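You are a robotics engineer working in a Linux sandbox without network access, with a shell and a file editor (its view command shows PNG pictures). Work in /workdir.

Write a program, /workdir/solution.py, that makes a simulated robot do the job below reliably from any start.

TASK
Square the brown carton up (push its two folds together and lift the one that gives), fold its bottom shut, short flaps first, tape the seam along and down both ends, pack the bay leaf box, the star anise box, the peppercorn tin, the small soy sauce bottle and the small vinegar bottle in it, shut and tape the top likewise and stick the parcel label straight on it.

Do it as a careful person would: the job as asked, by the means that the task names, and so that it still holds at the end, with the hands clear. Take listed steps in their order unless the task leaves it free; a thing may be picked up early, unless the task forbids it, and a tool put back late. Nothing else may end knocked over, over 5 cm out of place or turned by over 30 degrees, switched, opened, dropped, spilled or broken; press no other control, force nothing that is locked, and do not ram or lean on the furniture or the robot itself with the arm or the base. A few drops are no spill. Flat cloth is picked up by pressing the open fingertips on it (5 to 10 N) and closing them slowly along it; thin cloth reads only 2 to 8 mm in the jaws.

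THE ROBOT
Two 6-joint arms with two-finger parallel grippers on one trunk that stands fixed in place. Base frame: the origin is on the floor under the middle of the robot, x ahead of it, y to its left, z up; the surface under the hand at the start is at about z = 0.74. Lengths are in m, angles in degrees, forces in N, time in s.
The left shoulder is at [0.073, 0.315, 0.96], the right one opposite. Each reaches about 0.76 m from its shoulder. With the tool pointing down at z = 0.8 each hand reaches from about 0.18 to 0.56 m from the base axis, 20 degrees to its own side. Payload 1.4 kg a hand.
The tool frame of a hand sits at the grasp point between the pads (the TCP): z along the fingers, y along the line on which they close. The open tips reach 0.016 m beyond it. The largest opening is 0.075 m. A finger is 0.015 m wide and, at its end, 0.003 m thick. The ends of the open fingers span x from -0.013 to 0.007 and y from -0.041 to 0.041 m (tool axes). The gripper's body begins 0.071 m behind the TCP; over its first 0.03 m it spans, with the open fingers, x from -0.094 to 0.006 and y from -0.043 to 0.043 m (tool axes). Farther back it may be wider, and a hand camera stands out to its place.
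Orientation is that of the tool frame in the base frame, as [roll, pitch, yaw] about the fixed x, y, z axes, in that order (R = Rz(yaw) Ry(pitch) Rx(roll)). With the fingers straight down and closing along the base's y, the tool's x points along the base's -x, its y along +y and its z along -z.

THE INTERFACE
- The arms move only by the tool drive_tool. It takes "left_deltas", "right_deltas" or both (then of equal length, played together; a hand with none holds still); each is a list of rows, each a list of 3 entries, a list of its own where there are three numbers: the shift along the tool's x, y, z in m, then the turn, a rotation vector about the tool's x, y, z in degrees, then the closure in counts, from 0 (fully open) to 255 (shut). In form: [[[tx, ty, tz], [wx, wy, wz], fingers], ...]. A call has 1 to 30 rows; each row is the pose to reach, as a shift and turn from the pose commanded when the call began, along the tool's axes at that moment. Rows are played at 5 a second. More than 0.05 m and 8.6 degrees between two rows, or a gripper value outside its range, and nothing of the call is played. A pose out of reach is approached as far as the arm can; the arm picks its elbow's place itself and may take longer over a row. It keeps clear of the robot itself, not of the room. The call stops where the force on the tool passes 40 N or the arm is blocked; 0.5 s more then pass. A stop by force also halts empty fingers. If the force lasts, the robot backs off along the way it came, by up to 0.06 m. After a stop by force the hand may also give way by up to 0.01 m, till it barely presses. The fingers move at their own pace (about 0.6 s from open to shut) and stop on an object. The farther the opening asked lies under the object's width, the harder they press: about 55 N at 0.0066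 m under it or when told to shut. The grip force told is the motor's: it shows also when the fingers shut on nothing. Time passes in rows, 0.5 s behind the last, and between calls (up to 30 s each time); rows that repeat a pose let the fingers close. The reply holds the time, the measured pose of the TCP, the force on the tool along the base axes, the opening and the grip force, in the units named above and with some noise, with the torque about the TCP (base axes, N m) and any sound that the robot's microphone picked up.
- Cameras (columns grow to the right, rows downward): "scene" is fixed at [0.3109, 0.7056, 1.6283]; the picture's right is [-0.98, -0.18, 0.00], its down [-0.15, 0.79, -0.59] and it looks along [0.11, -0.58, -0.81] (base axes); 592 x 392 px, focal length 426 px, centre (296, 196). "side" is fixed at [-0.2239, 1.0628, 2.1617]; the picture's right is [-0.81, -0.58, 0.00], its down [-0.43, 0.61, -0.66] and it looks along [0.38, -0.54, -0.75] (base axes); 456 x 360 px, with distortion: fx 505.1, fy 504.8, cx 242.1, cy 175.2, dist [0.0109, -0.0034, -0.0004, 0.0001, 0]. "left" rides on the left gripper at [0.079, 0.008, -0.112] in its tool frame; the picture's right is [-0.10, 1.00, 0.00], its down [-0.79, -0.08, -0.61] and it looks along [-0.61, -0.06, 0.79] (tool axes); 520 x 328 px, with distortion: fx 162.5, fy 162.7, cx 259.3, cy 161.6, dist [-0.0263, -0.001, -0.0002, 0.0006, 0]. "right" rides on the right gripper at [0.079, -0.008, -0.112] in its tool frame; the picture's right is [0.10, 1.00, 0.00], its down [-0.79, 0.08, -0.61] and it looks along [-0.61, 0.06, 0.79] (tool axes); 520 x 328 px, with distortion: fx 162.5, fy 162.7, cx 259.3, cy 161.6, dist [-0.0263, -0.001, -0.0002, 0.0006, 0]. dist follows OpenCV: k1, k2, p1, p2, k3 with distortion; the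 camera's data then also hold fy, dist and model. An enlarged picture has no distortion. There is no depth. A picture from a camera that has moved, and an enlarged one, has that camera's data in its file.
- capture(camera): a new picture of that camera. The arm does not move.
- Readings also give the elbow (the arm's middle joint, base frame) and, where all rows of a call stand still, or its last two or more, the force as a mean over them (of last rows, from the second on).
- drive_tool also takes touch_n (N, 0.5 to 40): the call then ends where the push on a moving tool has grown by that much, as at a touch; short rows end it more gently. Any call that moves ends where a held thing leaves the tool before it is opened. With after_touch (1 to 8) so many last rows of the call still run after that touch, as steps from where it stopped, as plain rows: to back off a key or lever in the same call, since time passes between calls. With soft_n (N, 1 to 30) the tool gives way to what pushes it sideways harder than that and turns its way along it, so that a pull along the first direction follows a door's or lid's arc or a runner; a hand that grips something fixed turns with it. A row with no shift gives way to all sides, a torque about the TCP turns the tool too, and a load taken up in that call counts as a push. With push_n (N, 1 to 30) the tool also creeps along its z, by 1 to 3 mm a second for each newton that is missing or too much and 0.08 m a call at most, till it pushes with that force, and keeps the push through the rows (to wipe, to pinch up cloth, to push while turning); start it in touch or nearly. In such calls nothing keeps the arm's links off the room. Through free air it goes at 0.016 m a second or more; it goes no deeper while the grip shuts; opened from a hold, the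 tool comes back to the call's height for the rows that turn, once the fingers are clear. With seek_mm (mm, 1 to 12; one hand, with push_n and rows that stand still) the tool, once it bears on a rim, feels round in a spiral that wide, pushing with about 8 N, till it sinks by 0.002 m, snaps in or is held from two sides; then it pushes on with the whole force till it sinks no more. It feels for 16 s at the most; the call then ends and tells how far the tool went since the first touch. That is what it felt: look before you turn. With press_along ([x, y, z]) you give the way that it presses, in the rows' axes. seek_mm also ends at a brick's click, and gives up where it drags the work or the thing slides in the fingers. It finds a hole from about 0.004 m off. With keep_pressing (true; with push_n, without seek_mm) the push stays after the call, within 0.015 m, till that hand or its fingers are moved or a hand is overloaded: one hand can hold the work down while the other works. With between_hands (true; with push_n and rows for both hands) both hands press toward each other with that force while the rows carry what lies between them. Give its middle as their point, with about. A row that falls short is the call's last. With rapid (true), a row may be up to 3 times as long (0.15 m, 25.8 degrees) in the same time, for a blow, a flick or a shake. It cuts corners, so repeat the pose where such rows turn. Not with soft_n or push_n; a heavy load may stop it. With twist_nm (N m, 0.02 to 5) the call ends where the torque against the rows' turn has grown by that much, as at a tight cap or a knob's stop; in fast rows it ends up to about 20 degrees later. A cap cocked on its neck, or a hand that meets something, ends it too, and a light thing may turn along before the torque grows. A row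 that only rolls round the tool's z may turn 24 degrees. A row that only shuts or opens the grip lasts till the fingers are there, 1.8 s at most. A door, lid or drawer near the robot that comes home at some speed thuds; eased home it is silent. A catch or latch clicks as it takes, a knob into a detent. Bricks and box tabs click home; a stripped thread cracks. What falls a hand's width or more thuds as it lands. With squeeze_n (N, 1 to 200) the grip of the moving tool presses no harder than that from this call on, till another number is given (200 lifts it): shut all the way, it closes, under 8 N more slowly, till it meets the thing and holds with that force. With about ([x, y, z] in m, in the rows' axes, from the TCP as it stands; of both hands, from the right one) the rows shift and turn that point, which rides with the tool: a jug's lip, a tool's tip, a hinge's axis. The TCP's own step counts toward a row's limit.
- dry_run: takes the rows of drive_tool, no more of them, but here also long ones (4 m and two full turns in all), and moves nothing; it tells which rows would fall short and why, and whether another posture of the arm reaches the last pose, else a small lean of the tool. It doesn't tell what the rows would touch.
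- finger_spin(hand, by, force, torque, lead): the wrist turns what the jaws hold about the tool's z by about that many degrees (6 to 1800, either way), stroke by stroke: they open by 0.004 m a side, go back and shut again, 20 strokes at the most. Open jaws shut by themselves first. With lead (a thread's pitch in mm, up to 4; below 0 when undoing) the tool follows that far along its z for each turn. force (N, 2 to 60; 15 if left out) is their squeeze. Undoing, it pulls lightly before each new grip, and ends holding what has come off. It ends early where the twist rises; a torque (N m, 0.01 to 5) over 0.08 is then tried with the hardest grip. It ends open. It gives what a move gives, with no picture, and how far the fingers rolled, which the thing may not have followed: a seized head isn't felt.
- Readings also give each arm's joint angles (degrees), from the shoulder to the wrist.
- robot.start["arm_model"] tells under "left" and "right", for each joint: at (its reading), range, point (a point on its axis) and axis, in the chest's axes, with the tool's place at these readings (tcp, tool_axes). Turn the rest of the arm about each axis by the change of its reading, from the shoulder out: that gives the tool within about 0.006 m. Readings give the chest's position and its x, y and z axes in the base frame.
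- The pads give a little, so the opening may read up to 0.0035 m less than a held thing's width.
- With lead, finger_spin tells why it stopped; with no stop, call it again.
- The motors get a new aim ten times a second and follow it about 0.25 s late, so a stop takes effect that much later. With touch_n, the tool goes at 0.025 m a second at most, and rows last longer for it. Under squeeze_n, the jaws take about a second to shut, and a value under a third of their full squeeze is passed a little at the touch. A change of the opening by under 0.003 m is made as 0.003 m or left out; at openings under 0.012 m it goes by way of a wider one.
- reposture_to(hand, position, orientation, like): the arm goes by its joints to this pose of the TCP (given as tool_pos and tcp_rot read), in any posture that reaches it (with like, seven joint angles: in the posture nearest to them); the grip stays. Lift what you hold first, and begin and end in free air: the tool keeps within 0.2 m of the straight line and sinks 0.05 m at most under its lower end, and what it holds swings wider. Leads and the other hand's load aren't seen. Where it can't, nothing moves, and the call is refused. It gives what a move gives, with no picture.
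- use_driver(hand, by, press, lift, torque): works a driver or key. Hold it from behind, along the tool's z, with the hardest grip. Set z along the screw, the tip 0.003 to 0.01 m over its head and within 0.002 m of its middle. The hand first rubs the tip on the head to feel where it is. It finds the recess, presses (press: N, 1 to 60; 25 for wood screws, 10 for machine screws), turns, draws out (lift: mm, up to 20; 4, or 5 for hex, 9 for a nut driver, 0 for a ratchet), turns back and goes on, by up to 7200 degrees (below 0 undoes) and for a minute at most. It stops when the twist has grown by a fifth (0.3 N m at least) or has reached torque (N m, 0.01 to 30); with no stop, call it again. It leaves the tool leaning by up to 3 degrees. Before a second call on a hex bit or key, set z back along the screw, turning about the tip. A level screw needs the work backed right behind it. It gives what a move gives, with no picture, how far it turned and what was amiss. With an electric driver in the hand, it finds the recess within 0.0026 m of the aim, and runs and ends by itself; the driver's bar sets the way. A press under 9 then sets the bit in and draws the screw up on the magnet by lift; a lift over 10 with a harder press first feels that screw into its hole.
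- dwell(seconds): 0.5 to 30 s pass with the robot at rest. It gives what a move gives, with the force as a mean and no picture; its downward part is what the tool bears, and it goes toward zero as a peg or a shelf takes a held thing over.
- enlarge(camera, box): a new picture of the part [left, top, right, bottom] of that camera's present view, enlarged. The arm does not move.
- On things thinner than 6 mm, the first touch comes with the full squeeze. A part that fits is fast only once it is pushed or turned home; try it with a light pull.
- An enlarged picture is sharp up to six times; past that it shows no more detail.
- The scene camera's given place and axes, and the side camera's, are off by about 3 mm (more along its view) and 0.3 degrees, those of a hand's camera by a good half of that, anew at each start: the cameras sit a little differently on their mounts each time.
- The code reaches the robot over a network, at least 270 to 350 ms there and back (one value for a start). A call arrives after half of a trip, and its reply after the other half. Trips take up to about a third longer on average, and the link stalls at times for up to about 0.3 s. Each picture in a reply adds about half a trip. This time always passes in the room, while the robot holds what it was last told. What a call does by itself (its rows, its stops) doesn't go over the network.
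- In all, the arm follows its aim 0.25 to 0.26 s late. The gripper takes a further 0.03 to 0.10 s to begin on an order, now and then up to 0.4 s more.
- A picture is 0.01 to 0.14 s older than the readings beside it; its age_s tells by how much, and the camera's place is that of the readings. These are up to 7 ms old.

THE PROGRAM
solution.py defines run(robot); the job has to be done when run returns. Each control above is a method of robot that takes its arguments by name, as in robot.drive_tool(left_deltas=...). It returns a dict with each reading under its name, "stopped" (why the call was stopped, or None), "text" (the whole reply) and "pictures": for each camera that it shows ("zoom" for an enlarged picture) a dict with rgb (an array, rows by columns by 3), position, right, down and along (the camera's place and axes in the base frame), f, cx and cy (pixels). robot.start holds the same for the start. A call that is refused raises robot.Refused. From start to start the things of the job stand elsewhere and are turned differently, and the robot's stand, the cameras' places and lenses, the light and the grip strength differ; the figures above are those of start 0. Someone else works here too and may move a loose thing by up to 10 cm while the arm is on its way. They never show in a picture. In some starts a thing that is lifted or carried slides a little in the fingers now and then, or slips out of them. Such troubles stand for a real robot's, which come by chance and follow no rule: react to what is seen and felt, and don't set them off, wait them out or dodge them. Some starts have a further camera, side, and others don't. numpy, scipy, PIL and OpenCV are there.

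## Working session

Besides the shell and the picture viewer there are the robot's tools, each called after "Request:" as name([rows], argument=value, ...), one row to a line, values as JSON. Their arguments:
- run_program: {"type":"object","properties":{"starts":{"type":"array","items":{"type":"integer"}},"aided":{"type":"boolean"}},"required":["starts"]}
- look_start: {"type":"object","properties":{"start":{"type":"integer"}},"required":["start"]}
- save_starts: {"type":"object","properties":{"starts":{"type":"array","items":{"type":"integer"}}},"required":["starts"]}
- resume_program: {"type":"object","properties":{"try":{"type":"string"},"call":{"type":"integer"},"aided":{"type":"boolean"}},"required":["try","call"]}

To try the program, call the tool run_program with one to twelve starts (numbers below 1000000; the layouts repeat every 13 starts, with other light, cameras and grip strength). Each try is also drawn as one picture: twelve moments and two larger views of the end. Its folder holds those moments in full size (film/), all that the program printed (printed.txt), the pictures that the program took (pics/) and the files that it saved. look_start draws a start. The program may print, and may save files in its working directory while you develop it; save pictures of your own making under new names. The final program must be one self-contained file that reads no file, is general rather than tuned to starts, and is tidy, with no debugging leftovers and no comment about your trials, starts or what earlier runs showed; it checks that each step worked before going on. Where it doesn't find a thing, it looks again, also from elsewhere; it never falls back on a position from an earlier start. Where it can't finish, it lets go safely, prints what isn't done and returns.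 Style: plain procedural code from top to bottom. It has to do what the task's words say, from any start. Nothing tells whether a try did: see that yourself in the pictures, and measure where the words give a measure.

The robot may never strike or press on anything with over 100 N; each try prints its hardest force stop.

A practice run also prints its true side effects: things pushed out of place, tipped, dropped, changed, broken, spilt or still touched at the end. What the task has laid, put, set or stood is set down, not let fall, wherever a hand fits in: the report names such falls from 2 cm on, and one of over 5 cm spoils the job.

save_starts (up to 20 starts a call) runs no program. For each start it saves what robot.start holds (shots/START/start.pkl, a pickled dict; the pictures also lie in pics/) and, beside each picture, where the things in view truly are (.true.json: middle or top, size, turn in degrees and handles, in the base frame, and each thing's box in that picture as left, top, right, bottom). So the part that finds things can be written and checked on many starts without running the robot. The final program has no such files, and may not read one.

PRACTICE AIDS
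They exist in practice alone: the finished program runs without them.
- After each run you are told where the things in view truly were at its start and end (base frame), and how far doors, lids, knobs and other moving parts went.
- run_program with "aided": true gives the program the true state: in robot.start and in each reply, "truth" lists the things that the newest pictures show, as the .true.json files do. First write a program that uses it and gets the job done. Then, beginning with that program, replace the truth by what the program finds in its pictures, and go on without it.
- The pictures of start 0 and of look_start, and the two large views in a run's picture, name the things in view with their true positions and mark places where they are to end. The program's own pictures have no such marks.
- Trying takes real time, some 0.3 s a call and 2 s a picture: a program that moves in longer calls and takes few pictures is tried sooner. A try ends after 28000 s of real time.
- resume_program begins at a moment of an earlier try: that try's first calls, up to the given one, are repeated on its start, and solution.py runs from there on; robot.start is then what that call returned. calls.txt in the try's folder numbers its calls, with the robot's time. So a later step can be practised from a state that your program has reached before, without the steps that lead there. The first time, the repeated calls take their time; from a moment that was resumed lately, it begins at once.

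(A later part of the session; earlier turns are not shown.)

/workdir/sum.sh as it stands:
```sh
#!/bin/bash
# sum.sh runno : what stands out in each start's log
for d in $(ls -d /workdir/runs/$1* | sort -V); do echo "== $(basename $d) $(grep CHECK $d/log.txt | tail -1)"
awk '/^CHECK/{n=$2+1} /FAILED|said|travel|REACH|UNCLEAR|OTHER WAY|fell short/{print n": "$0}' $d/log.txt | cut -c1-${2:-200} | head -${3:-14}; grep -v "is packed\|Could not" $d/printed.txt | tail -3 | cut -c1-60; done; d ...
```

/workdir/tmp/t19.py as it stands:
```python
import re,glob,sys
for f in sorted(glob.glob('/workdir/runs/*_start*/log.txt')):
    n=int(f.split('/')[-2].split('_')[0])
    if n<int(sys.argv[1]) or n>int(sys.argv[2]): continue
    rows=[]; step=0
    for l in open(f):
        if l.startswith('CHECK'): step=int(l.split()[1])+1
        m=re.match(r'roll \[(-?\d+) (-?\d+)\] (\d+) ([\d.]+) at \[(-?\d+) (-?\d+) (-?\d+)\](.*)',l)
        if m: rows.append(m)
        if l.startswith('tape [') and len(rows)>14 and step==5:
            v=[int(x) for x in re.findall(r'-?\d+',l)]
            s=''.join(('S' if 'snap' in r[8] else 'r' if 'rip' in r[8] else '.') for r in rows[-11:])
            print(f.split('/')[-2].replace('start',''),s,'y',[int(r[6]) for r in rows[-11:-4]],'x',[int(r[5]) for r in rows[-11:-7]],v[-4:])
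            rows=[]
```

Request:
run_program(starts=[130,131,133,134,135,137,138,139,141,142], aided=true)

```text
start 130: the program ran to its end; ended at 1899 s after 956 calls; force stops 0; side effects: none; picture: runs/109_start130/film.png
truly, at the start (base frame, m): brown carton middle [0.419, 0.047, 0.742], turned -91.0 degrees; bay leaf box middle [0.67, 0.404, 0.76], turned 139.0 degrees; brown carton inside top [0.375, 0.048, 0.818], turned -91.0 degrees; star anise box middle [0.585, 0.306, 0.764], turned 139.0 degrees; peppercorn tin middle [0.497, 0.33, 0.772], turned 139.0 degrees; small soy sauce bottle middle [0.633, 0.49, 0.784], turned 139.0 degrees; small vinegar bottle middle [0.564, 0.411, 0.784], turned 139.0 degrees; parcel label middle [0.461, -0.459, 0.815], turned -94.0 degrees; brown carton back bottom flap middle [0.327, -0.1, 0.751], turned to 0.0 degrees (shut 90.0, open 0.0); brown carton right bottom flap middle [0.33, -0.136, 0.744], turned to -0.0 degrees (shut 90.0, open 0.0); brown carton front bottom flap middle [0.331, 0.049, 0.742], turned to 0.0 degrees (shut 90.0, open 0.0); brown carton left bottom flap middle [0.335, 0.084, 0.748], turned to 0.0 degrees (shut 90.0, open 0.0); brown carton back wall middle [0.416, -0.103, 0.751], turned to 178.0 degrees (shut 90.0, open 0.0); brown carton right wall middle [0.415, -0.138, 0.744], turned to 2.0 degrees (shut 90.0, open 0.0); brown carton left wall middle [0.42, 0.082, 0.748], turned to 2.0 degrees (shut 90.0, open 0.0); brown carton back top flap middle [0.504, -0.105, 0.751], turned to 0.0 degrees (shut 90.0, open 0.0)
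truly, at the end (base frame, m): brown carton middle [0.492, -0.136, 0.792], turned 177.0 degrees; bay leaf box middle [0.547, -0.039, 0.803], turned 87.0 degrees; brown carton inside top [0.496, -0.059, 0.748], turned 177.0 degrees; star anise box middle [0.556, -0.037, 0.767], turned 88.0 degrees; peppercorn tin middle [0.561, -0.11, 0.775], turned -174.0 degrees; small soy sauce bottle middle [0.487, -0.087, 0.784], turned -179.0 degrees; small vinegar bottle middle [0.482, -0.035, 0.784], turned -120.0 degrees; parcel label middle [0.497, -0.089, 0.845], turned -92.0 degrees; red tape gun middle [0.467, -0.286, 0.769], turned -4.0 degrees; label feeder middle [0.487, -0.46, 0.777], turned -94.0 degrees; brown carton right top flap middle [0.421, -0.055, 0.835], turned to 96.3 degrees (shut 90.0, open 0.0); brown carton front top flap middle [0.494, -0.098, 0.843], turned to 90.2 degrees (shut 90.0, open 0.0); brown carton right wall middle [0.383, -0.053, 0.792], turned to 89.0 degrees (shut 90.0, open 0.0); brown carton front bottom flap middle [0.494, -0.098, 0.742], turned to 90.0 degrees (shut 90.0, open 0.0); brown carton back top flap middle [0.495, -0.02, 0.843], turned to 90.1 degrees (shut 90.0, open 0.0); goods tray middle [0.596, 0.383, 0.746], turned 139.0 degrees
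truly, parts that move: brown carton back bottom flap turns from 90 (shut) to 0 (open) degrees: 0 at the start, -1.1 to 90.3 on the way, 90 at the end; brown carton right bottom flap turns from 90 (shut) to 0 (open) degrees: -0 at the start, -0.7 to 107.3 on the way, 89.7 at the end; brown carton front bottom flap turns from 90 (shut) to 0 (open) degrees: 0 at the start, 0 to 90.3 on the way, 90 at the end; brown carton left bottom flap turns from 90 (shut) to 0 (open) degrees: 0 at the start, -0.7 to 153.3 on the way, 89.7 at the end; brown carton back wall turns from 90 (shut) to 0 (open) degrees: 178 at the start, 45.3 to 178 on the way, 91 at the end; brown carton right wall turns from 90 (shut) to 0 (open) degrees: 2 at the start, 2 to 134.7 on the way, 89 at the end; brown carton left wall turns from 90 (shut) to 0 (open) degrees: 2 at the start, 2 to 134.7 on the way, 89 at the end; brown carton back top flap turns from 90 (shut) to 0 (open) degrees: 0 at the start, -0.5 to 90.3 on the way, 90.1 at the end
Could not pack the goods: the arm stopped in row 6 (left hand): the held thing left the tool; the commanded pose is now the measured one.
The carton is packed, taped and labelled.

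start 131: the program ran to its end; ended at 1795 s after 859 calls; force stops 0; side effects: none; picture: runs/109_start131/film.png
truly, at the start (base frame, m): bay leaf box middle [0.564, 0.352, 0.76], turned 41.0 degrees; brown carton inside top [0.47, 0.102, 0.818], turned -90.0 degrees; star anise box middle [0.479, 0.451, 0.764], turned 41.0 degrees; peppercorn tin middle [0.515, 0.535, 0.772], turned 41.0 degrees; small soy sauce bottle middle [0.653, 0.377, 0.784], turned 41.0 degrees; small vinegar bottle middle [0.585, 0.456, 0.784], turned 41.0 degrees; parcel label middle [0.494, -0.41, 0.815], turned -90.0 degrees; brown carton back bottom flap middle [0.425, -0.048, 0.751], turned to 0.0 degrees (shut 90.0, open 0.0); brown carton front bottom flap middle [0.426, 0.102, 0.742], turned to 0.0 degrees (shut 90.0, open 0.0); brown carton left bottom flap middle [0.43, 0.137, 0.748], turned to 0.0 degrees (shut 90.0, open 0.0); brown carton back wall middle [0.514, -0.048, 0.751], turned to 178.0 degrees (shut 90.0, open 0.0); brown carton left wall middle [0.515, 0.137, 0.748], turned to 2.0 degrees (shut 90.0, open 0.0); red tape gun middle [0.462, -0.25, 0.769], turned 9.0 degrees; brown carton back top flap middle [0.603, -0.049, 0.751], turned to 0.0 degrees (shut 90.0, open 0.0); brown carton front top flap middle [0.604, 0.101, 0.742], turned to 0.0 degrees (shut 90.0, open 0.0); brown carton left top flap middle [0.6, 0.136, 0.748], turned to 0.0 degrees (shut 90.0, open 0.0)
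truly, at the end (base frame, m): brown carton middle [0.5, -0.106, 0.792], turned -173.0 degrees; bay leaf box middle [0.543, 0.001, 0.803], turned 96.0 degrees; brown carton inside top [0.491, -0.03, 0.748], turned -173.0 degrees; star anise box middle [0.553, 0.004, 0.767], turned 97.0 degrees; peppercorn tin middle [0.572, -0.067, 0.775], turned 81.0 degrees; small soy sauce bottle middle [0.489, -0.057, 0.784], turned -94.0 degrees; small vinegar bottle middle [0.475, -0.008, 0.784], turned -78.0 degrees; parcel label middle [0.495, -0.066, 0.845], turned -85.0 degrees; red tape gun middle [0.459, -0.253, 0.769], turned 7.0 degrees; label feeder middle [0.52, -0.41, 0.777], turned -90.0 degrees; brown carton right top flap middle [0.417, -0.039, 0.837], turned to 93.8 degrees (shut 90.0, open 0.0); brown carton right wall middle [0.379, -0.043, 0.792], turned to 89.4 degrees (shut 90.0, open 0.0); brown carton front top flap middle [0.496, -0.068, 0.843], turned to 90.1 degrees (shut 90.0, open 0.0); goods tray middle [0.553, 0.429, 0.746], turned 41.0 degrees; brown carton back wall middle [0.48, 0.046, 0.793], turned to 90.6 degrees (shut 90.0, open 0.0); brown carton back top flap middle [0.485, 0.008, 0.843], turned to 90.1 degrees (shut 90.0, open 0.0)
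truly, parts that move: brown carton back bottom flap turns from 90 (shut) to 0 (open) degrees: 0 at the start, -3.7 to 90.3 on the way, 89.9 at the end; brown carton front bottom flap turns from 90 (shut) to 0 (open) degrees: 0 at the start, -1.4 to 90.3 on the way, 89.9 at the end; brown carton left bottom flap turns from 90 (shut) to 0 (open) degrees: 0 at the start, -0.6 to 147.7 on the way, 89.7 at the end; brown carton back wall turns from 90 (shut) to 0 (open) degrees: 178 at the start, 50 to 178 on the way, 90.6 at the end; brown carton left wall turns from 90 (shut) to 0 (open) degrees: 2 at the start, 2 to 130 on the way, 89.4 at the end; brown carton back top flap turns from 90 (shut) to 0 (open) degrees: 0 at the start, -0.5 to 90.3 on the way, 90.1 at the end; brown carton front top flap turns from 90 (shut) to 0 (open) degrees: 0 at the start, -1.4 to 90.3 on the way, 90.1 at the end; brown carton left top flap turns from 90 (shut) to 0 (open) degrees: 0 at the start, -2.9 to 104.1 on the way, 89.8 at the end
The carton is packed, taped and labelled.

start 133: the program ran to its end; ended at 1866 s after 911 calls; force stops 0; side effects: none; picture: runs/109_start133/film.png
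truly, at the start (base frame, m): brown carton middle [0.41, 0.2, 0.742], turned -90.0 degrees; bay leaf box middle [0.612, 0.527, 0.76], turned 118.0 degrees; brown carton inside top [0.365, 0.2, 0.818], turned -90.0 degrees; star anise box middle [0.497, 0.467, 0.764], turned 118.0 degrees; peppercorn tin middle [0.423, 0.521, 0.772], turned 118.0 degrees; small soy sauce bottle middle [0.609, 0.62, 0.784], turned 118.0 degrees; small vinegar bottle middle [0.516, 0.571, 0.784], turned 118.0 degrees; parcel label middle [0.444, -0.31, 0.815], turned -90.0 degrees; brown carton back bottom flap middle [0.321, 0.05, 0.751], turned to 0.0 degrees (shut 90.0, open 0.0); brown carton back wall middle [0.41, 0.05, 0.751], turned to 178.0 degrees (shut 90.0, open 0.0); brown carton front bottom flap middle [0.321, 0.2, 0.742], turned to 0.0 degrees (shut 90.0, open 0.0); brown carton left bottom flap middle [0.325, 0.235, 0.748], turned to 0.0 degrees (shut 90.0, open 0.0); brown carton back top flap middle [0.499, 0.05, 0.751], turned to 0.0 degrees (shut 90.0, open 0.0); red tape gun middle [0.43, -0.16, 0.769], turned 0.0 degrees; brown carton left wall middle [0.41, 0.235, 0.748], turned to 2.0 degrees (shut 90.0, open 0.0); brown carton front top flap middle [0.499, 0.2, 0.742], turned to 0.0 degrees (shut 90.0, open 0.0)
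truly, at the end (base frame, m): brown carton middle [0.425, -0.024, 0.792], turned 175.0 degrees; bay leaf box middle [0.482, 0.069, 0.803], turned 86.0 degrees; brown carton inside top [0.431, 0.052, 0.748], turned 175.0 degrees; star anise box middle [0.491, 0.071, 0.767], turned 85.0 degrees; small soy sauce bottle middle [0.422, 0.022, 0.784], turned -73.0 degrees; small vinegar bottle middle [0.416, 0.078, 0.786], turned -48.0 degrees; parcel label middle [0.434, 0.021, 0.845], turned -100.0 degrees; label feeder middle [0.47, -0.31, 0.777], turned -90.0 degrees; brown carton right top flap middle [0.357, 0.059, 0.839], turned to 90.7 degrees (shut 90.0, open 0.0); brown carton back top flap middle [0.434, 0.091, 0.843], turned to 90.1 degrees (shut 90.0, open 0.0); brown carton back wall middle [0.437, 0.129, 0.793], turned to 90.3 degrees (shut 90.0, open 0.0); brown carton right wall middle [0.319, 0.062, 0.792], turned to 89.7 degrees (shut 90.0, open 0.0); red tape gun middle [0.428, -0.16, 0.769], turned 0.0 degrees; brown carton front top flap middle [0.428, 0.014, 0.843], turned to 90.1 degrees (shut 90.0, open 0.0); brown carton back bottom flap middle [0.434, 0.091, 0.742], turned to 90.0 degrees (shut 90.0, open 0.0); brown carton left top flap middle [0.504, 0.046, 0.839], turned to 89.8 degrees (shut 90.0, open 0.0)
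truly, parts that move: brown carton back bottom flap turns from 90 (shut) to 0 (open) degrees: 0 at the start, -2.1 to 90.3 on the way, 90 at the end; brown carton back wall turns from 90 (shut) to 0 (open) degrees: 178 at the start, 45 to 178 on the way, 90.3 at the end; brown carton front bottom flap turns from 90 (shut) to 0 (open) degrees: 0 at the start, -0.4 to 90.3 on the way, 90 at the end; brown carton left bottom flap turns from 90 (shut) to 0 (open) degrees: 0 at the start, -0.9 to 151 on the way, 89.7 at the end; brown carton back top flap turns from 90 (shut) to 0 (open) degrees: 0 at the start, -0.7 to 90.4 on the way, 90.1 at the end; brown carton left wall turns from 90 (shut) to 0 (open) degrees: 2 at the start, 2 to 135 on the way, 89.7 at the end; brown carton front top flap turns from 90 (shut) to 0 (open) degrees: 0 at the start, -1.4 to 90.3 on the way, 90.1 at the end; brown carton left top flap turns from 90 (shut) to 0 (open) degrees: 0 at the start, -1.4 to 104.2 on the way, 89.8 at the end
Could not pack the goods: the arm stopped in row 4 (left hand): the held thing left the tool; the commanded pose is now the measured one.
The carton is packed, taped and labelled.

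start 134: the program ran to its end; ended at 1760 s after 856 calls; force stops 0; side effects: none; picture: runs/109_start134/film.png
truly, at the start (base frame, m): brown carton middle [0.389, 0.051, 0.742], turned -87.0 degrees; bay leaf box middle [0.619, 0.267, 0.76], turned 63.0 degrees; brown carton inside top [0.345, 0.049, 0.818], turned -87.0 degrees; star anise box middle [0.503, 0.326, 0.764], turned 63.0 degrees; peppercorn tin middle [0.505, 0.417, 0.772], turned 63.0 degrees; small soy sauce bottle middle [0.693, 0.324, 0.784], turned 63.0 degrees; small vinegar bottle middle [0.599, 0.371, 0.784], turned 63.0 degrees; parcel label middle [0.423, -0.459, 0.815], turned -91.0 degrees; brown carton back bottom flap middle [0.308, -0.103, 0.751], turned to 0.0 degrees (shut 90.0, open 0.0); brown carton front bottom flap middle [0.3, 0.046, 0.742], turned to 0.0 degrees (shut 90.0, open 0.0); brown carton back wall middle [0.396, -0.099, 0.751], turned to 178.0 degrees (shut 90.0, open 0.0); brown carton left bottom flap middle [0.303, 0.082, 0.748], turned to 0.0 degrees (shut 90.0, open 0.0); brown carton left wall middle [0.388, 0.086, 0.748], turned to 2.0 degrees (shut 90.0, open 0.0); brown carton back top flap middle [0.485, -0.095, 0.751], turned to 0.0 degrees (shut 90.0, open 0.0); brown carton front top flap middle [0.478, 0.055, 0.742], turned to 0.0 degrees (shut 90.0, open 0.0); brown carton left top flap middle [0.472, 0.09, 0.748], turned to 0.0 degrees (shut 90.0, open 0.0)
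truly, at the end (base frame, m): brown carton middle [0.459, -0.015, 0.792], turned 172.0 degrees; bay leaf box middle [0.493, 0.087, 0.786], turned 81.0 degrees; brown carton inside top [0.47, 0.061, 0.748], turned 172.0 degrees; star anise box middle [0.549, 0.077, 0.767], turned 83.0 degrees; peppercorn tin middle [0.536, 0.006, 0.775], turned 110.0 degrees; small soy sauce bottle middle [0.462, 0.035, 0.784], turned -111.0 degrees; small vinegar bottle middle [0.455, 0.093, 0.786], turned -65.0 degrees; parcel label middle [0.468, 0.031, 0.845], turned -100.0 degrees; red tape gun middle [0.413, -0.287, 0.769], turned 7.0 degrees; label feeder middle [0.449, -0.46, 0.777], turned -91.0 degrees; brown carton right top flap middle [0.396, 0.071, 0.837], turned to 93.1 degrees (shut 90.0, open 0.0); brown carton right wall middle [0.358, 0.076, 0.792], turned to 89.4 degrees (shut 90.0, open 0.0); brown carton back top flap middle [0.474, 0.099, 0.843], turned to 90.1 degrees (shut 90.0, open 0.0); brown carton back wall middle [0.479, 0.137, 0.792], turned to 90.6 degrees (shut 90.0, open 0.0); brown carton front top flap middle [0.465, 0.023, 0.843], turned to 90.1 degrees (shut 90.0, open 0.0); goods tray middle [0.58, 0.334, 0.746], turned 63.0 degrees
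truly, parts that move: brown carton back bottom flap turns from 90 (shut) to 0 (open) degrees: 0 at the start, -1.8 to 90.3 on the way, 90 at the end; brown carton front bottom flap turns from 90 (shut) to 0 (open) degrees: 0 at the start, -0.2 to 90.3 on the way, 90 at the end; brown carton back wall turns from 90 (shut) to 0 (open) degrees: 178 at the start, 45 to 178 on the way, 90.6 at the end; brown carton left bottom flap turns from 90 (shut) to 0 (open) degrees: 0 at the start, -0.1 to 153.5 on the way, 89.7 at the end; brown carton left wall turns from 90 (shut) to 0 (open) degrees: 2 at the start, 2 to 135 on the way, 89.4 at the end; brown carton back top flap turns from 90 (shut) to 0 (open) degrees: 0 at the start, -0.2 to 90.3 on the way, 90.1 at the end; brown carton front top flap turns from 90 (shut) to 0 (open) degrees: 0 at the start, -1 to 90.3 on the way, 90.1 at the end; brown carton left top flap turns from 90 (shut) to 0 (open) degrees: 0 at the start, -1.5 to 103.8 on the way, 89.8 at the end
The carton is packed, taped and labelled.

start 135: the program ran to its end; ended at 1784 s after 826 calls; force stops 0; side effects: none; picture: runs/109_start135/film.png
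truly, at the start (base frame, m): brown carton middle [0.398, 0.0, 0.742], turned -98.0 degrees; bay leaf box middle [0.588, 0.371, 0.76], turned 159.0 degrees; brown carton inside top [0.354, 0.007, 0.818], turned -98.0 degrees; star anise box middle [0.542, 0.249, 0.764], turned 159.0 degrees; peppercorn tin middle [0.451, 0.241, 0.772], turned 159.0 degrees; small soy sauce bottle middle [0.523, 0.438, 0.784], turned 159.0 degrees; small vinegar bottle middle [0.486, 0.34, 0.784], turned 159.0 degrees; parcel label middle [0.444, -0.51, 0.815], turned -90.0 degrees; red tape gun middle [0.417, -0.346, 0.769], turned 1.0 degrees; label feeder middle [0.47, -0.51, 0.777], turned -90.0 degrees; brown carton right bottom flap middle [0.288, -0.171, 0.744], turned to -0.0 degrees (shut 90.0, open 0.0); brown carton right wall middle [0.372, -0.183, 0.744], turned to 2.0 degrees (shut 90.0, open 0.0); brown carton back bottom flap middle [0.289, -0.135, 0.751], turned to 0.0 degrees (shut 90.0, open 0.0); brown carton back wall middle [0.377, -0.148, 0.751], turned to 178.0 degrees (shut 90.0, open 0.0); brown carton back top flap middle [0.465, -0.161, 0.751], turned to 0.0 degrees (shut 90.0, open 0.0); goods tray middle [0.526, 0.325, 0.746], turned 159.0 degrees
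truly, at the end (base frame, m): brown carton middle [0.481, -0.212, 0.792], turned -167.0 degrees; bay leaf box middle [0.507, -0.1, 0.803], turned 103.0 degrees; brown carton inside top [0.463, -0.137, 0.748], turned -167.0 degrees; star anise box middle [0.518, -0.094, 0.767], turned 105.0 degrees; peppercorn tin middle [0.539, -0.163, 0.775], turned 148.0 degrees; small soy sauce bottle middle [0.464, -0.168, 0.784], turned -100.0 degrees; small vinegar bottle middle [0.443, -0.118, 0.784], turned -84.0 degrees; parcel label middle [0.469, -0.168, 0.845], turned -78.0 degrees; brown carton right top flap middle [0.39, -0.154, 0.837], turned to 92.8 degrees (shut 90.0, open 0.0); brown carton right wall middle [0.353, -0.163, 0.792], turned to 89.3 degrees (shut 90.0, open 0.0); red tape gun middle [0.411, -0.347, 0.769], turned 2.0 degrees; brown carton front top flap middle [0.472, -0.175, 0.843], turned to 90.1 degrees (shut 90.0, open 0.0); brown carton back top flap middle [0.452, -0.1, 0.843], turned to 89.8 degrees (shut 90.0, open 0.0); label feeder middle [0.47, -0.51, 0.777], turned -90.0 degrees; goods tray middle [0.526, 0.325, 0.746], turned 159.0 degrees; brown carton left top flap middle [0.534, -0.121, 0.839], turned to 89.8 degrees (shut 90.0, open 0.0)
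truly, parts that move: brown carton right bottom flap turns from 90 (shut) to 0 (open) degrees: -0 at the start, -0.1 to 110.7 on the way, 89.7 at the end; brown carton right wall turns from 90 (shut) to 0 (open) degrees: 2 at the start, 2 to 135 on the way, 89.3 at the end; brown carton back bottom flap turns from 90 (shut) to 0 (open) degrees: 0 at the start, -1.6 to 90 on the way, 90 at the end; brown carton back wall turns from 90 (shut) to 0 (open) degrees: 178 at the start, 45 to 178 on the way, 90.7 at the end; brown carton back top flap turns from 90 (shut) to 0 (open) degrees: 0 at the start, -1.8 to 89.9 on the way, 89.8 at the end; brown carton left wall turns from 90 (shut) to 0 (open) degrees: 2 at the start, 2 to 135 on the way, 89.3 at the end; brown carton left top flap turns from 90 (shut) to 0 (open) degrees: 0 at the start, -1.5 to 104.2 on the way, 89.8 at the end; brown carton front top flap turns from 90 (shut) to 0 (open) degrees: 0 at the start, -1.5 to 90.3 on the way, 90.1 at the end
The carton is packed, taped and labelled.

start 137: the program ran to its end; ended at 1797 s after 880 calls; force stops 0; side effects: none; picture: runs/109_start137/film.png
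truly, at the start (base frame, m): brown carton middle [0.388, 0.051, 0.742], turned -91.0 degrees; bay leaf box middle [0.421, 0.314, 0.76], turned -1.0 degrees; brown carton inside top [0.343, 0.052, 0.818], turned -91.0 degrees; star anise box middle [0.423, 0.444, 0.764], turned -1.0 degrees; peppercorn tin middle [0.506, 0.482, 0.772], turned -1.0 degrees; small soy sauce bottle middle [0.505, 0.272, 0.784], turned -1.0 degrees; small vinegar bottle middle [0.506, 0.377, 0.784], turned -1.0 degrees; parcel label middle [0.421, -0.468, 0.815], turned -81.0 degrees; label feeder middle [0.447, -0.464, 0.777], turned -81.0 degrees; red tape gun middle [0.399, -0.29, 0.769], turned 0.0 degrees; brown carton right bottom flap middle [0.3, -0.132, 0.744], turned to -0.0 degrees (shut 90.0, open 0.0); brown carton right wall middle [0.385, -0.134, 0.744], turned to 2.0 degrees (shut 90.0, open 0.0); brown carton back bottom flap middle [0.296, -0.097, 0.751], turned to 0.0 degrees (shut 90.0, open 0.0); brown carton back wall middle [0.385, -0.099, 0.751], turned to 178.0 degrees (shut 90.0, open 0.0); goods tray middle [0.464, 0.378, 0.746], turned -1.0 degrees; brown carton back top flap middle [0.474, -0.1, 0.751], turned to 0.0 degrees (shut 90.0, open 0.0)
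truly, at the end (base frame, m): brown carton middle [0.469, -0.015, 0.792], turned -178.0 degrees; bay leaf box middle [0.515, 0.093, 0.763], turned -89.0 degrees; brown carton inside top [0.466, 0.062, 0.748], turned -178.0 degrees; star anise box middle [0.526, 0.088, 0.799], turned -88.0 degrees; peppercorn tin middle [0.541, 0.017, 0.775], turned 49.0 degrees; small soy sauce bottle middle [0.451, 0.085, 0.784], turned 122.0 degrees; small vinegar bottle middle [0.46, 0.032, 0.784], turned 95.0 degrees; parcel label middle [0.47, 0.029, 0.845], turned -87.0 degrees; red tape gun middle [0.39, -0.291, 0.769], turned 1.0 degrees; label feeder middle [0.447, -0.464, 0.777], turned -81.0 degrees; goods tray middle [0.464, 0.378, 0.746], turned -1.0 degrees; brown carton right top flap middle [0.391, 0.059, 0.836], turned to 94.6 degrees (shut 90.0, open 0.0); brown carton back top flap middle [0.463, 0.101, 0.843], turned to 90.1 degrees (shut 90.0, open 0.0); brown carton back wall middle [0.461, 0.139, 0.792], turned to 90.6 degrees (shut 90.0, open 0.0); brown carton right wall middle [0.353, 0.058, 0.792], turned to 89.4 degrees (shut 90.0, open 0.0); brown carton back bottom flap middle [0.463, 0.101, 0.742], turned to 90.0 degrees (shut 90.0, open 0.0)
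truly, parts that move: brown carton right bottom flap turns from 90 (shut) to 0 (open) degrees: -0 at the start, -0.8 to 107.8 on the way, 89.7 at the end; brown carton right wall turns from 90 (shut) to 0 (open) degrees: 2 at the start, 2 to 135 on the way, 89.4 at the end; brown carton back bottom flap turns from 90 (shut) to 0 (open) degrees: 0 at the start, -1.4 to 90.3 on the way, 90 at the end; brown carton back wall turns from 90 (shut) to 0 (open) degrees: 178 at the start, 45 to 178 on the way, 90.6 at the end; brown carton back top flap turns from 90 (shut) to 0 (open) degrees: 0 at the start, -1.8 to 90.3 on the way, 90.1 at the end; brown carton left bottom flap turns from 90 (shut) to 0 (open) degrees: 0 at the start, 0 to 154.1 on the way, 89.7 at the end; brown carton left top flap turns from 90 (shut) to 0 (open) degrees: 0 at the start, -2 to 104.1 on the way, 89.8 at the end; brown carton left wall turns from 90 (shut) to 0 (open) degrees: 2 at the start, 2 to 135 on the way, 89.4 at the end
The carton is packed, taped and labelled.

start 138: the program ran to its end; ended at 1843 s after 882 calls; force stops 0; side effects: none; picture: runs/109_start138/film.png
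truly, at the start (base frame, m): brown carton middle [0.41, 0.2, 0.742], turned -90.0 degrees; bay leaf box middle [0.483, 0.465, 0.76], turned 18.0 degrees; brown carton inside top [0.365, 0.2, 0.818], turned -90.0 degrees; star anise box middle [0.443, 0.589, 0.764], turned 18.0 degrees; peppercorn tin middle [0.509, 0.652, 0.772], turned 18.0 degrees; small soy sauce bottle middle [0.575, 0.452, 0.784], turned 18.0 degrees; small vinegar bottle middle [0.543, 0.553, 0.784], turned 18.0 degrees; parcel label middle [0.389, -0.308, 0.815], turned -101.0 degrees; brown carton back bottom flap middle [0.321, 0.05, 0.751], turned to 0.0 degrees (shut 90.0, open 0.0); brown carton right bottom flap middle [0.325, 0.015, 0.744], turned to -0.0 degrees (shut 90.0, open 0.0); brown carton back wall middle [0.41, 0.05, 0.751], turned to 178.0 degrees (shut 90.0, open 0.0); brown carton front bottom flap middle [0.321, 0.2, 0.742], turned to 0.0 degrees (shut 90.0, open 0.0); red tape gun middle [0.409, -0.12, 0.769], turned -7.0 degrees; brown carton left bottom flap middle [0.325, 0.235, 0.748], turned to 0.0 degrees (shut 90.0, open 0.0); brown carton back top flap middle [0.499, 0.05, 0.751], turned to 0.0 degrees (shut 90.0, open 0.0); brown carton left wall middle [0.41, 0.235, 0.748], turned to 2.0 degrees (shut 90.0, open 0.0)
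truly, at the end (base frame, m): brown carton middle [0.432, 0.012, 0.792], turned 164.0 degrees; bay leaf box middle [0.512, 0.096, 0.763], turned -105.0 degrees; brown carton inside top [0.454, 0.086, 0.748], turned 164.0 degrees; star anise box middle [0.516, 0.091, 0.799], turned -106.0 degrees; peppercorn tin middle [0.509, 0.018, 0.775], turned -7.0 degrees; small soy sauce bottle middle [0.446, 0.111, 0.784], turned 44.0 degrees; small vinegar bottle middle [0.438, 0.06, 0.784], turned -153.0 degrees; parcel label middle [0.443, 0.05, 0.845], turned -109.0 degrees; label feeder middle [0.414, -0.312, 0.777], turned -102.0 degrees; brown carton right top flap middle [0.383, 0.106, 0.839], turned to 89.8 degrees (shut 90.0, open 0.0); brown carton right wall middle [0.346, 0.117, 0.792], turned to 89.7 degrees (shut 90.0, open 0.0); brown carton back top flap middle [0.464, 0.123, 0.843], turned to 90.1 degrees (shut 90.0, open 0.0); brown carton back wall middle [0.475, 0.16, 0.792], turned to 90.3 degrees (shut 90.0, open 0.0); brown carton right bottom flap middle [0.383, 0.106, 0.745], turned to 89.7 degrees (shut 90.0, open 0.0); red tape gun middle [0.426, -0.117, 0.769], turned -7.0 degrees; brown carton front top flap middle [0.443, 0.048, 0.843], turned to 90.1 degrees (shut 90.0, open 0.0)
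truly, parts that move: brown carton back bottom flap turns from 90 (shut) to 0 (open) degrees: 0 at the start, -1.3 to 90.3 on the way, 90 at the end; brown carton right bottom flap turns from 90 (shut) to 0 (open) degrees: -0 at the start, -1.1 to 111.2 on the way, 89.7 at the end; brown carton back wall turns from 90 (shut) to 0 (open) degrees: 178 at the start, 45 to 178 on the way, 90.3 at the end; brown carton front bottom flap turns from 90 (shut) to 0 (open) degrees: 0 at the start, -0.3 to 90.3 on the way, 90 at the end; brown carton left bottom flap turns from 90 (shut) to 0 (open) degrees: 0 at the start, 0 to 154.8 on the way, 89.7 at the end; brown carton back top flap turns from 90 (shut) to 0 (open) degrees: 0 at the start, -0.4 to 90.3 on the way, 90.1 at the end; brown carton left wall turns from 90 (shut) to 0 (open) degrees: 2 at the start, 2 to 135 on the way, 89.7 at the end; brown carton left top flap turns from 90 (shut) to 0 (open) degrees: 0 at the start, -1.7 to 104.3 on the way, 89.8 at the end
The carton is packed, taped and labelled.

start 139: the program ran to its end; ended at 1880 s after 931 calls; force stops 0; side effects: none; picture: runs/109_start139/film.png
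truly, at the start (base frame, m): brown carton middle [0.487, -0.004, 0.742], turned -88.0 degrees; bay leaf box middle [0.609, 0.206, 0.76], turned 65.0 degrees; brown carton inside top [0.442, -0.005, 0.818], turned -88.0 degrees; star anise box middle [0.491, 0.261, 0.764], turned 65.0 degrees; peppercorn tin middle [0.49, 0.352, 0.772], turned 65.0 degrees; small soy sauce bottle middle [0.681, 0.265, 0.784], turned 65.0 degrees; small vinegar bottle middle [0.586, 0.309, 0.784], turned 65.0 degrees; parcel label middle [0.496, -0.502, 0.815], turned -97.0 degrees; brown carton back bottom flap middle [0.402, -0.156, 0.751], turned to 0.0 degrees (shut 90.0, open 0.0); brown carton right bottom flap middle [0.407, -0.191, 0.744], turned to -0.0 degrees (shut 90.0, open 0.0); brown carton front bottom flap middle [0.398, -0.006, 0.742], turned to 0.0 degrees (shut 90.0, open 0.0); brown carton left bottom flap middle [0.401, 0.029, 0.748], turned to 0.0 degrees (shut 90.0, open 0.0); brown carton back wall middle [0.491, -0.154, 0.751], turned to 178.0 degrees (shut 90.0, open 0.0); brown carton right wall middle [0.492, -0.189, 0.744], turned to 2.0 degrees (shut 90.0, open 0.0); brown carton left wall middle [0.486, 0.031, 0.748], turned to 2.0 degrees (shut 90.0, open 0.0); brown carton back top flap middle [0.58, -0.151, 0.751], turned to 0.0 degrees (shut 90.0, open 0.0)
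truly, at the end (base frame, m): brown carton middle [0.468, -0.087, 0.792], turned 178.0 degrees; bay leaf box middle [0.527, 0.009, 0.803], turned 88.0 degrees; brown carton inside top [0.471, -0.01, 0.748], turned 178.0 degrees; star anise box middle [0.537, 0.013, 0.767], turned 89.0 degrees; peppercorn tin middle [0.544, -0.058, 0.775], turned 125.0 degrees; small soy sauce bottle middle [0.463, -0.039, 0.784], turned 92.0 degrees; small vinegar bottle middle [0.457, 0.013, 0.784], turned 150.0 degrees; parcel label middle [0.466, -0.041, 0.845], turned -90.0 degrees; red tape gun middle [0.501, -0.345, 0.769], turned 4.0 degrees; brown carton front top flap middle [0.469, -0.049, 0.843], turned to 90.1 degrees (shut 90.0, open 0.0); label feeder middle [0.522, -0.505, 0.777], turned -97.0 degrees; brown carton right top flap middle [0.396, -0.008, 0.836], turned to 94.5 degrees (shut 90.0, open 0.0); brown carton back wall middle [0.472, 0.067, 0.792], turned to 90.4 degrees (shut 90.0, open 0.0); brown carton back top flap middle [0.471, 0.029, 0.843], turned to 90.1 degrees (shut 90.0, open 0.0); brown carton right wall middle [0.358, -0.006, 0.792], turned to 89.6 degrees (shut 90.0, open 0.0); goods tray middle [0.568, 0.271, 0.746], turned 65.0 degrees
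truly, parts that move: brown carton back bottom flap turns from 90 (shut) to 0 (open) degrees: 0 at the start, -1.8 to 90.3 on the way, 90 at the end; brown carton right bottom flap turns from 90 (shut) to 0 (open) degrees: -0 at the start, -1.4 to 110.2 on the way, 89.7 at the end; brown carton front bottom flap turns from 90 (shut) to 0 (open) degrees: 0 at the start, 0 to 90.3 on the way, 90 at the end; brown carton left bottom flap turns from 90 (shut) to 0 (open) degrees: 0 at the start, 0 to 144.8 on the way, 89.7 at the end; brown carton back wall turns from 90 (shut) to 0 (open) degrees: 178 at the start, 45 to 178 on the way, 90.4 at the end; brown carton right wall turns from 90 (shut) to 0 (open) degrees: 2 at the start, 2 to 135 on the way, 89.6 at the end; brown carton left wall turns from 90 (shut) to 0 (open) degrees: 2 at the start, 2 to 135 on the way, 89.6 at the end; brown carton back top flap turns from 90 (shut) to 0 (open) degrees: 0 at the start, -0.6 to 90.2 on the way, 90.1 at the end
Could not pack the goods: the arm stopped in row 9 (left hand): the held thing left the tool; the commanded pose is now the measured one.
The carton is packed, taped and labelled.

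start 141: the program ran to its end; ended at 1826 s after 888 calls; force stops 0; side effects: none; picture: runs/109_start141/film.png
truly, at the start (base frame, m): brown carton middle [0.46, 0.15, 0.742], turned -90.0 degrees; bay leaf box middle [0.403, 0.52, 0.76], turned -93.0 degrees; brown carton inside top [0.415, 0.15, 0.818], turned -90.0 degrees; star anise box middle [0.533, 0.513, 0.764], turned -93.0 degrees; peppercorn tin middle [0.568, 0.429, 0.772], turned -93.0 degrees; small soy sauce bottle middle [0.358, 0.439, 0.784], turned -93.0 degrees; small vinegar bottle middle [0.463, 0.433, 0.784], turned -93.0 degrees; parcel label middle [0.484, -0.368, 0.815], turned -76.0 degrees; label feeder middle [0.509, -0.362, 0.777], turned -76.0 degrees; red tape gun middle [0.452, -0.18, 0.769], turned -1.0 degrees; goods tray middle [0.466, 0.475, 0.746], turned -93.0 degrees; brown carton right bottom flap middle [0.375, -0.035, 0.744], turned to -0.0 degrees (shut 90.0, open 0.0); brown carton back bottom flap middle [0.371, 0.0, 0.751], turned to 0.0 degrees (shut 90.0, open 0.0); brown carton back wall middle [0.46, 0.0, 0.751], turned to 178.0 degrees (shut 90.0, open 0.0)
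truly, at the end (base frame, m): brown carton middle [0.469, -0.035, 0.792], turned -177.0 degrees; bay leaf box middle [0.513, 0.073, 0.763], turned -87.0 degrees; brown carton inside top [0.464, 0.041, 0.748], turned -177.0 degrees; star anise box middle [0.523, 0.071, 0.799], turned -87.0 degrees; peppercorn tin middle [0.535, -0.003, 0.775], turned -158.0 degrees; small soy sauce bottle middle [0.449, 0.067, 0.784], turned -22.0 degrees; small vinegar bottle middle [0.458, 0.014, 0.784], turned 147.0 degrees; parcel label middle [0.467, 0.016, 0.845], turned -85.0 degrees; label feeder middle [0.509, -0.362, 0.777], turned -76.0 degrees; red tape gun middle [0.457, -0.181, 0.769], turned -1.0 degrees; brown carton back wall middle [0.459, 0.118, 0.792], turned to 90.4 degrees (shut 90.0, open 0.0); brown carton back top flap middle [0.461, 0.08, 0.843], turned to 90.1 degrees (shut 90.0, open 0.0); goods tray middle [0.466, 0.475, 0.746], turned -93.0 degrees; brown carton right top flap middle [0.39, 0.037, 0.835], turned to 96.0 degrees (shut 90.0, open 0.0); brown carton right wall middle [0.352, 0.035, 0.792], turned to 89.6 degrees (shut 90.0, open 0.0); brown carton back bottom flap middle [0.461, 0.08, 0.742], turned to 90.0 degrees (shut 90.0, open 0.0)
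truly, parts that move: brown carton right bottom flap turns from 90 (shut) to 0 (open) degrees: -0 at the start, -1.6 to 109.8 on the way, 89.7 at the end; brown carton back bottom flap turns from 90 (shut) to 0 (open) degrees: 0 at the start, -2.1 to 90.3 on the way, 90 at the end; brown carton back wall turns from 90 (shut) to 0 (open) degrees: 178 at the start, 45 to 178 on the way, 90.4 at the end; brown carton left bottom flap turns from 90 (shut) to 0 (open) degrees: 0 at the start, -0.9 to 151.7 on the way, 89.7 at the end; brown carton front bottom flap turns from 90 (shut) to 0 (open) degrees: 0 at the start, -0.1 to 90.4 on the way, 90 at the end; brown carton left wall turns from 90 (shut) to 0 (open) degrees: 2 at the start, 2 to 135 on the way, 89.6 at the end; brown carton left top flap turns from 90 (shut) to 0 (open) degrees: 0 at the start, -2.2 to 104.2 on the way, 89.8 at the end; brown carton front top flap turns from 90 (shut) to 0 (open) degrees: 0 at the start, -1.8 to 90.4 on the way, 90.1 at the end
The carton is packed, taped and labelled.

start 142: the program ran to its end; ended at 1835 s after 850 calls; force stops 0; side effects: none; picture: runs/109_start142/film.png
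truly, at the start (base frame, m): bay leaf box middle [0.535, 0.319, 0.76], turned 48.0 degrees; brown carton inside top [0.462, 0.064, 0.818], turned -101.0 degrees; star anise box middle [0.439, 0.406, 0.764], turned 48.0 degrees; peppercorn tin middle [0.464, 0.494, 0.772], turned 48.0 degrees; small soy sauce bottle middle [0.621, 0.354, 0.784], turned 48.0 degrees; small vinegar bottle middle [0.543, 0.424, 0.784], turned 48.0 degrees; parcel label middle [0.494, -0.46, 0.815], turned -90.0 degrees; red tape gun middle [0.451, -0.284, 0.769], turned -5.0 degrees; label feeder middle [0.52, -0.46, 0.777], turned -90.0 degrees; brown carton right bottom flap middle [0.386, -0.109, 0.744], turned to -0.0 degrees (shut 90.0, open 0.0); brown carton back bottom flap middle [0.39, -0.074, 0.751], turned to 0.0 degrees (shut 90.0, open 0.0); goods tray middle [0.515, 0.393, 0.746], turned 48.0 degrees; brown carton back wall middle [0.477, -0.092, 0.751], turned to 178.0 degrees (shut 90.0, open 0.0)
truly, at the end (base frame, m): brown carton middle [0.452, -0.098, 0.792], turned 171.0 degrees; bay leaf box middle [0.519, -0.005, 0.803], turned 81.0 degrees; brown carton inside top [0.463, -0.022, 0.748], turned 171.0 degrees; star anise box middle [0.53, -0.004, 0.767], turned 82.0 degrees; peppercorn tin middle [0.524, -0.077, 0.775], turned 88.0 degrees; small soy sauce bottle middle [0.455, -0.051, 0.784], turned -93.0 degrees; small vinegar bottle middle [0.454, 0.004, 0.784], turned -87.0 degrees; parcel label middle [0.466, -0.053, 0.845], turned -103.0 degrees; red tape gun middle [0.44, -0.285, 0.769], turned -5.0 degrees; goods tray middle [0.515, 0.393, 0.746], turned 48.0 degrees; label feeder middle [0.52, -0.46, 0.777], turned -90.0 degrees; brown carton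 front top flap middle [0.458, -0.061, 0.843], turned to 90.1 degrees (shut 90.0, open 0.0); brown carton right top flap middle [0.39, -0.011, 0.838], turned to 91.4 degrees (shut 90.0, open 0.0); brown carton right wall middle [0.352, -0.005, 0.792], turned to 89.5 degrees (shut 90.0, open 0.0); brown carton back wall middle [0.474, 0.054, 0.792], turned to 90.5 degrees (shut 90.0, open 0.0); brown carton back top flap middle [0.468, 0.016, 0.843], turned to 90.1 degrees (shut 90.0, open 0.0)
truly, parts that move: brown carton right bottom flap turns from 90 (shut) to 0 (open) degrees: -0 at the start, -0.3 to 110 on the way, 89.7 at the end; brown carton back bottom flap turns from 90 (shut) to 0 (open) degrees: 0 at the start, -3.8 to 90.3 on the way, 90 at the end; brown carton back wall turns from 90 (shut) to 0 (open) degrees: 178 at the start, 45 to 178 on the way, 90.5 at the end; brown carton back top flap turns from 90 (shut) to 0 (open) degrees: 0 at the start, -0.6 to 90.3 on the way, 90.1 at the end; brown carton left bottom flap turns from 90 (shut) to 0 (open) degrees: 0 at the start, -0.5 to 145.8 on the way, 89.7 at the end; brown carton front bottom flap turns from 90 (shut) to 0 (open) degrees: 0 at the start, -1.3 to 90.3 on the way, 90 at the end; brown carton left wall turns from 90 (shut) to 0 (open) degrees: 2 at the start, 2 to 135 on the way, 89.5 at the end; brown carton right wall turns from 90 (shut) to 0 (open) degrees: 2 at the start, 2 to 135 on the way, 89.5 at the end
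The carton is packed, taped and labelled.
```

```bash
cd /workdir; ./sum.sh 109 150 8; python3 tmp/t19.py 109 109; grep -h "^tape \[" runs/109_*/log.txt | awk '{m=99; for(i=2;i<=NF;i++){v=$i; gsub(/[\[\]]/,"",v); if(v+0<m) m=v+0}; printf "%s ", m}'
```

```text
== 109_start130 CHECK 13 put the tape gun back t=1898.6 cpu=211 12:36 308MB
7: said 931.3 stopped in row 6 (left hand): the held thing left the tool; the commanded pose is now the measured one
7: FAILED the arm stopped in row 6 (left hand): the held thing left the tool; the commanded pose is now the measured one [' if ways_to_take(name, grip
== 109_start131 CHECK 13 put the tape gun back t=1795.1 cpu=180 12:34 285MB
== 109_start133 CHECK 13 put the tape gun back t=1866.2 cpu=188 12:35 283MB
7: said 1177.6 stopped in row 4 (left hand): the held thing left the tool; the commanded pose is now the measured one
7: FAILED the arm stopped in row 4 (left hand): the held thing left the tool; the commanded pose is now the measured one [' miss = servo({"left": effo
9: REACH ['right hand out of reach, approached as far as the arm can: row 2 (row 2: the arm would meet the other arm; short by 0.009 m and 1.0 degrees
== 109_start134 CHECK 13 put the tape gun back t=1759.9 cpu=174 12:32 286MB
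== 109_start135 CHECK 13 put the tape gun back t=1783.5 cpu=172 12:33 290MB
== 109_start137 CHECK 13 put the tape gun back t=1797.1 cpu=199 12:33 302MB
== 109_start138 CHECK 13 put the tape gun back t=1842.9 cpu=184 12:34 283MB
: travel right room 0.19 4
== 109_start139 CHECK 13 put the tape gun back t=1879.7 cpu=207 12:34 307MB
7: said 1140.1 stopped in row 9 (left hand): the held thing left the tool; the commanded pose is now the measured one
7: FAILED the arm stopped in row 9 (left hand): the held thing left the tool; the commanded pose is now the measured one [' stand_good(staging_place(n
== 109_start141 CHECK 13 put the tape gun back t=1825.6 cpu=205 12:35 308MB
== 109_start142 CHECK 13 put the tape gun back t=1834.4 cpu=179 12:35 283MB
12:38:06
109_130 r..rr...S.. y [125, 123, 115, 114, 114, 114, 114] x [-2, -3, -4, 3] [23, 22, 21, 21]
109_131 .rr.r...S.. y [122, 111, 109, 110, 110, 110, 110] x [-3, -6, 1, 4] [29, 27, 29, 30]
109_133 .rr.r...S.. y [127, 125, 118, 118, 118, 118, 118] x [1, 0, -2, 0] [26, 25, 25, 24]
109_134 .rr..r..S.. y [117, 102, 101, 101, 101, 102, 102] x [-6, -7, 4, 5] [23, 21, 20, 19]
109_135 .rr.r...S.. y [119, 110, 108, 109, 109, 109, 110] x [-4, -5, 3, 3] [22, 21, 22, 22]
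109_137 .rr.r...S.. y [125, 121, 117, 115, 116, 115, 116] x [-1, -2, -1, 2] [28, 27, 26, 25]
109_138 .r..r...S.. y [128, 126, 125, 125, 125, 125, 125] x [1, -1, 0, 1] [28, 26, 27, 28]
109_139 .rr.r...S.. y [121, 108, 106, 106, 106, 106, 106] x [-1, -7, 3, 5] [24, 25, 26, 25]
109_141 .r..r...S.. y [129, 127, 126, 126, 126, 126, 126] x [2, 1, 0, 0] [28, 27, 27, 27]
109_142 .rr.r...S.. y [127, 124, 121, 121, 122, 121, 122] x [0, -2, -1, 2] [24, 21, 20, 18]
12 13 13 16 14 10 12 17 11 13 16 18 -99 15 15 14 13 13 16 17 12 
```

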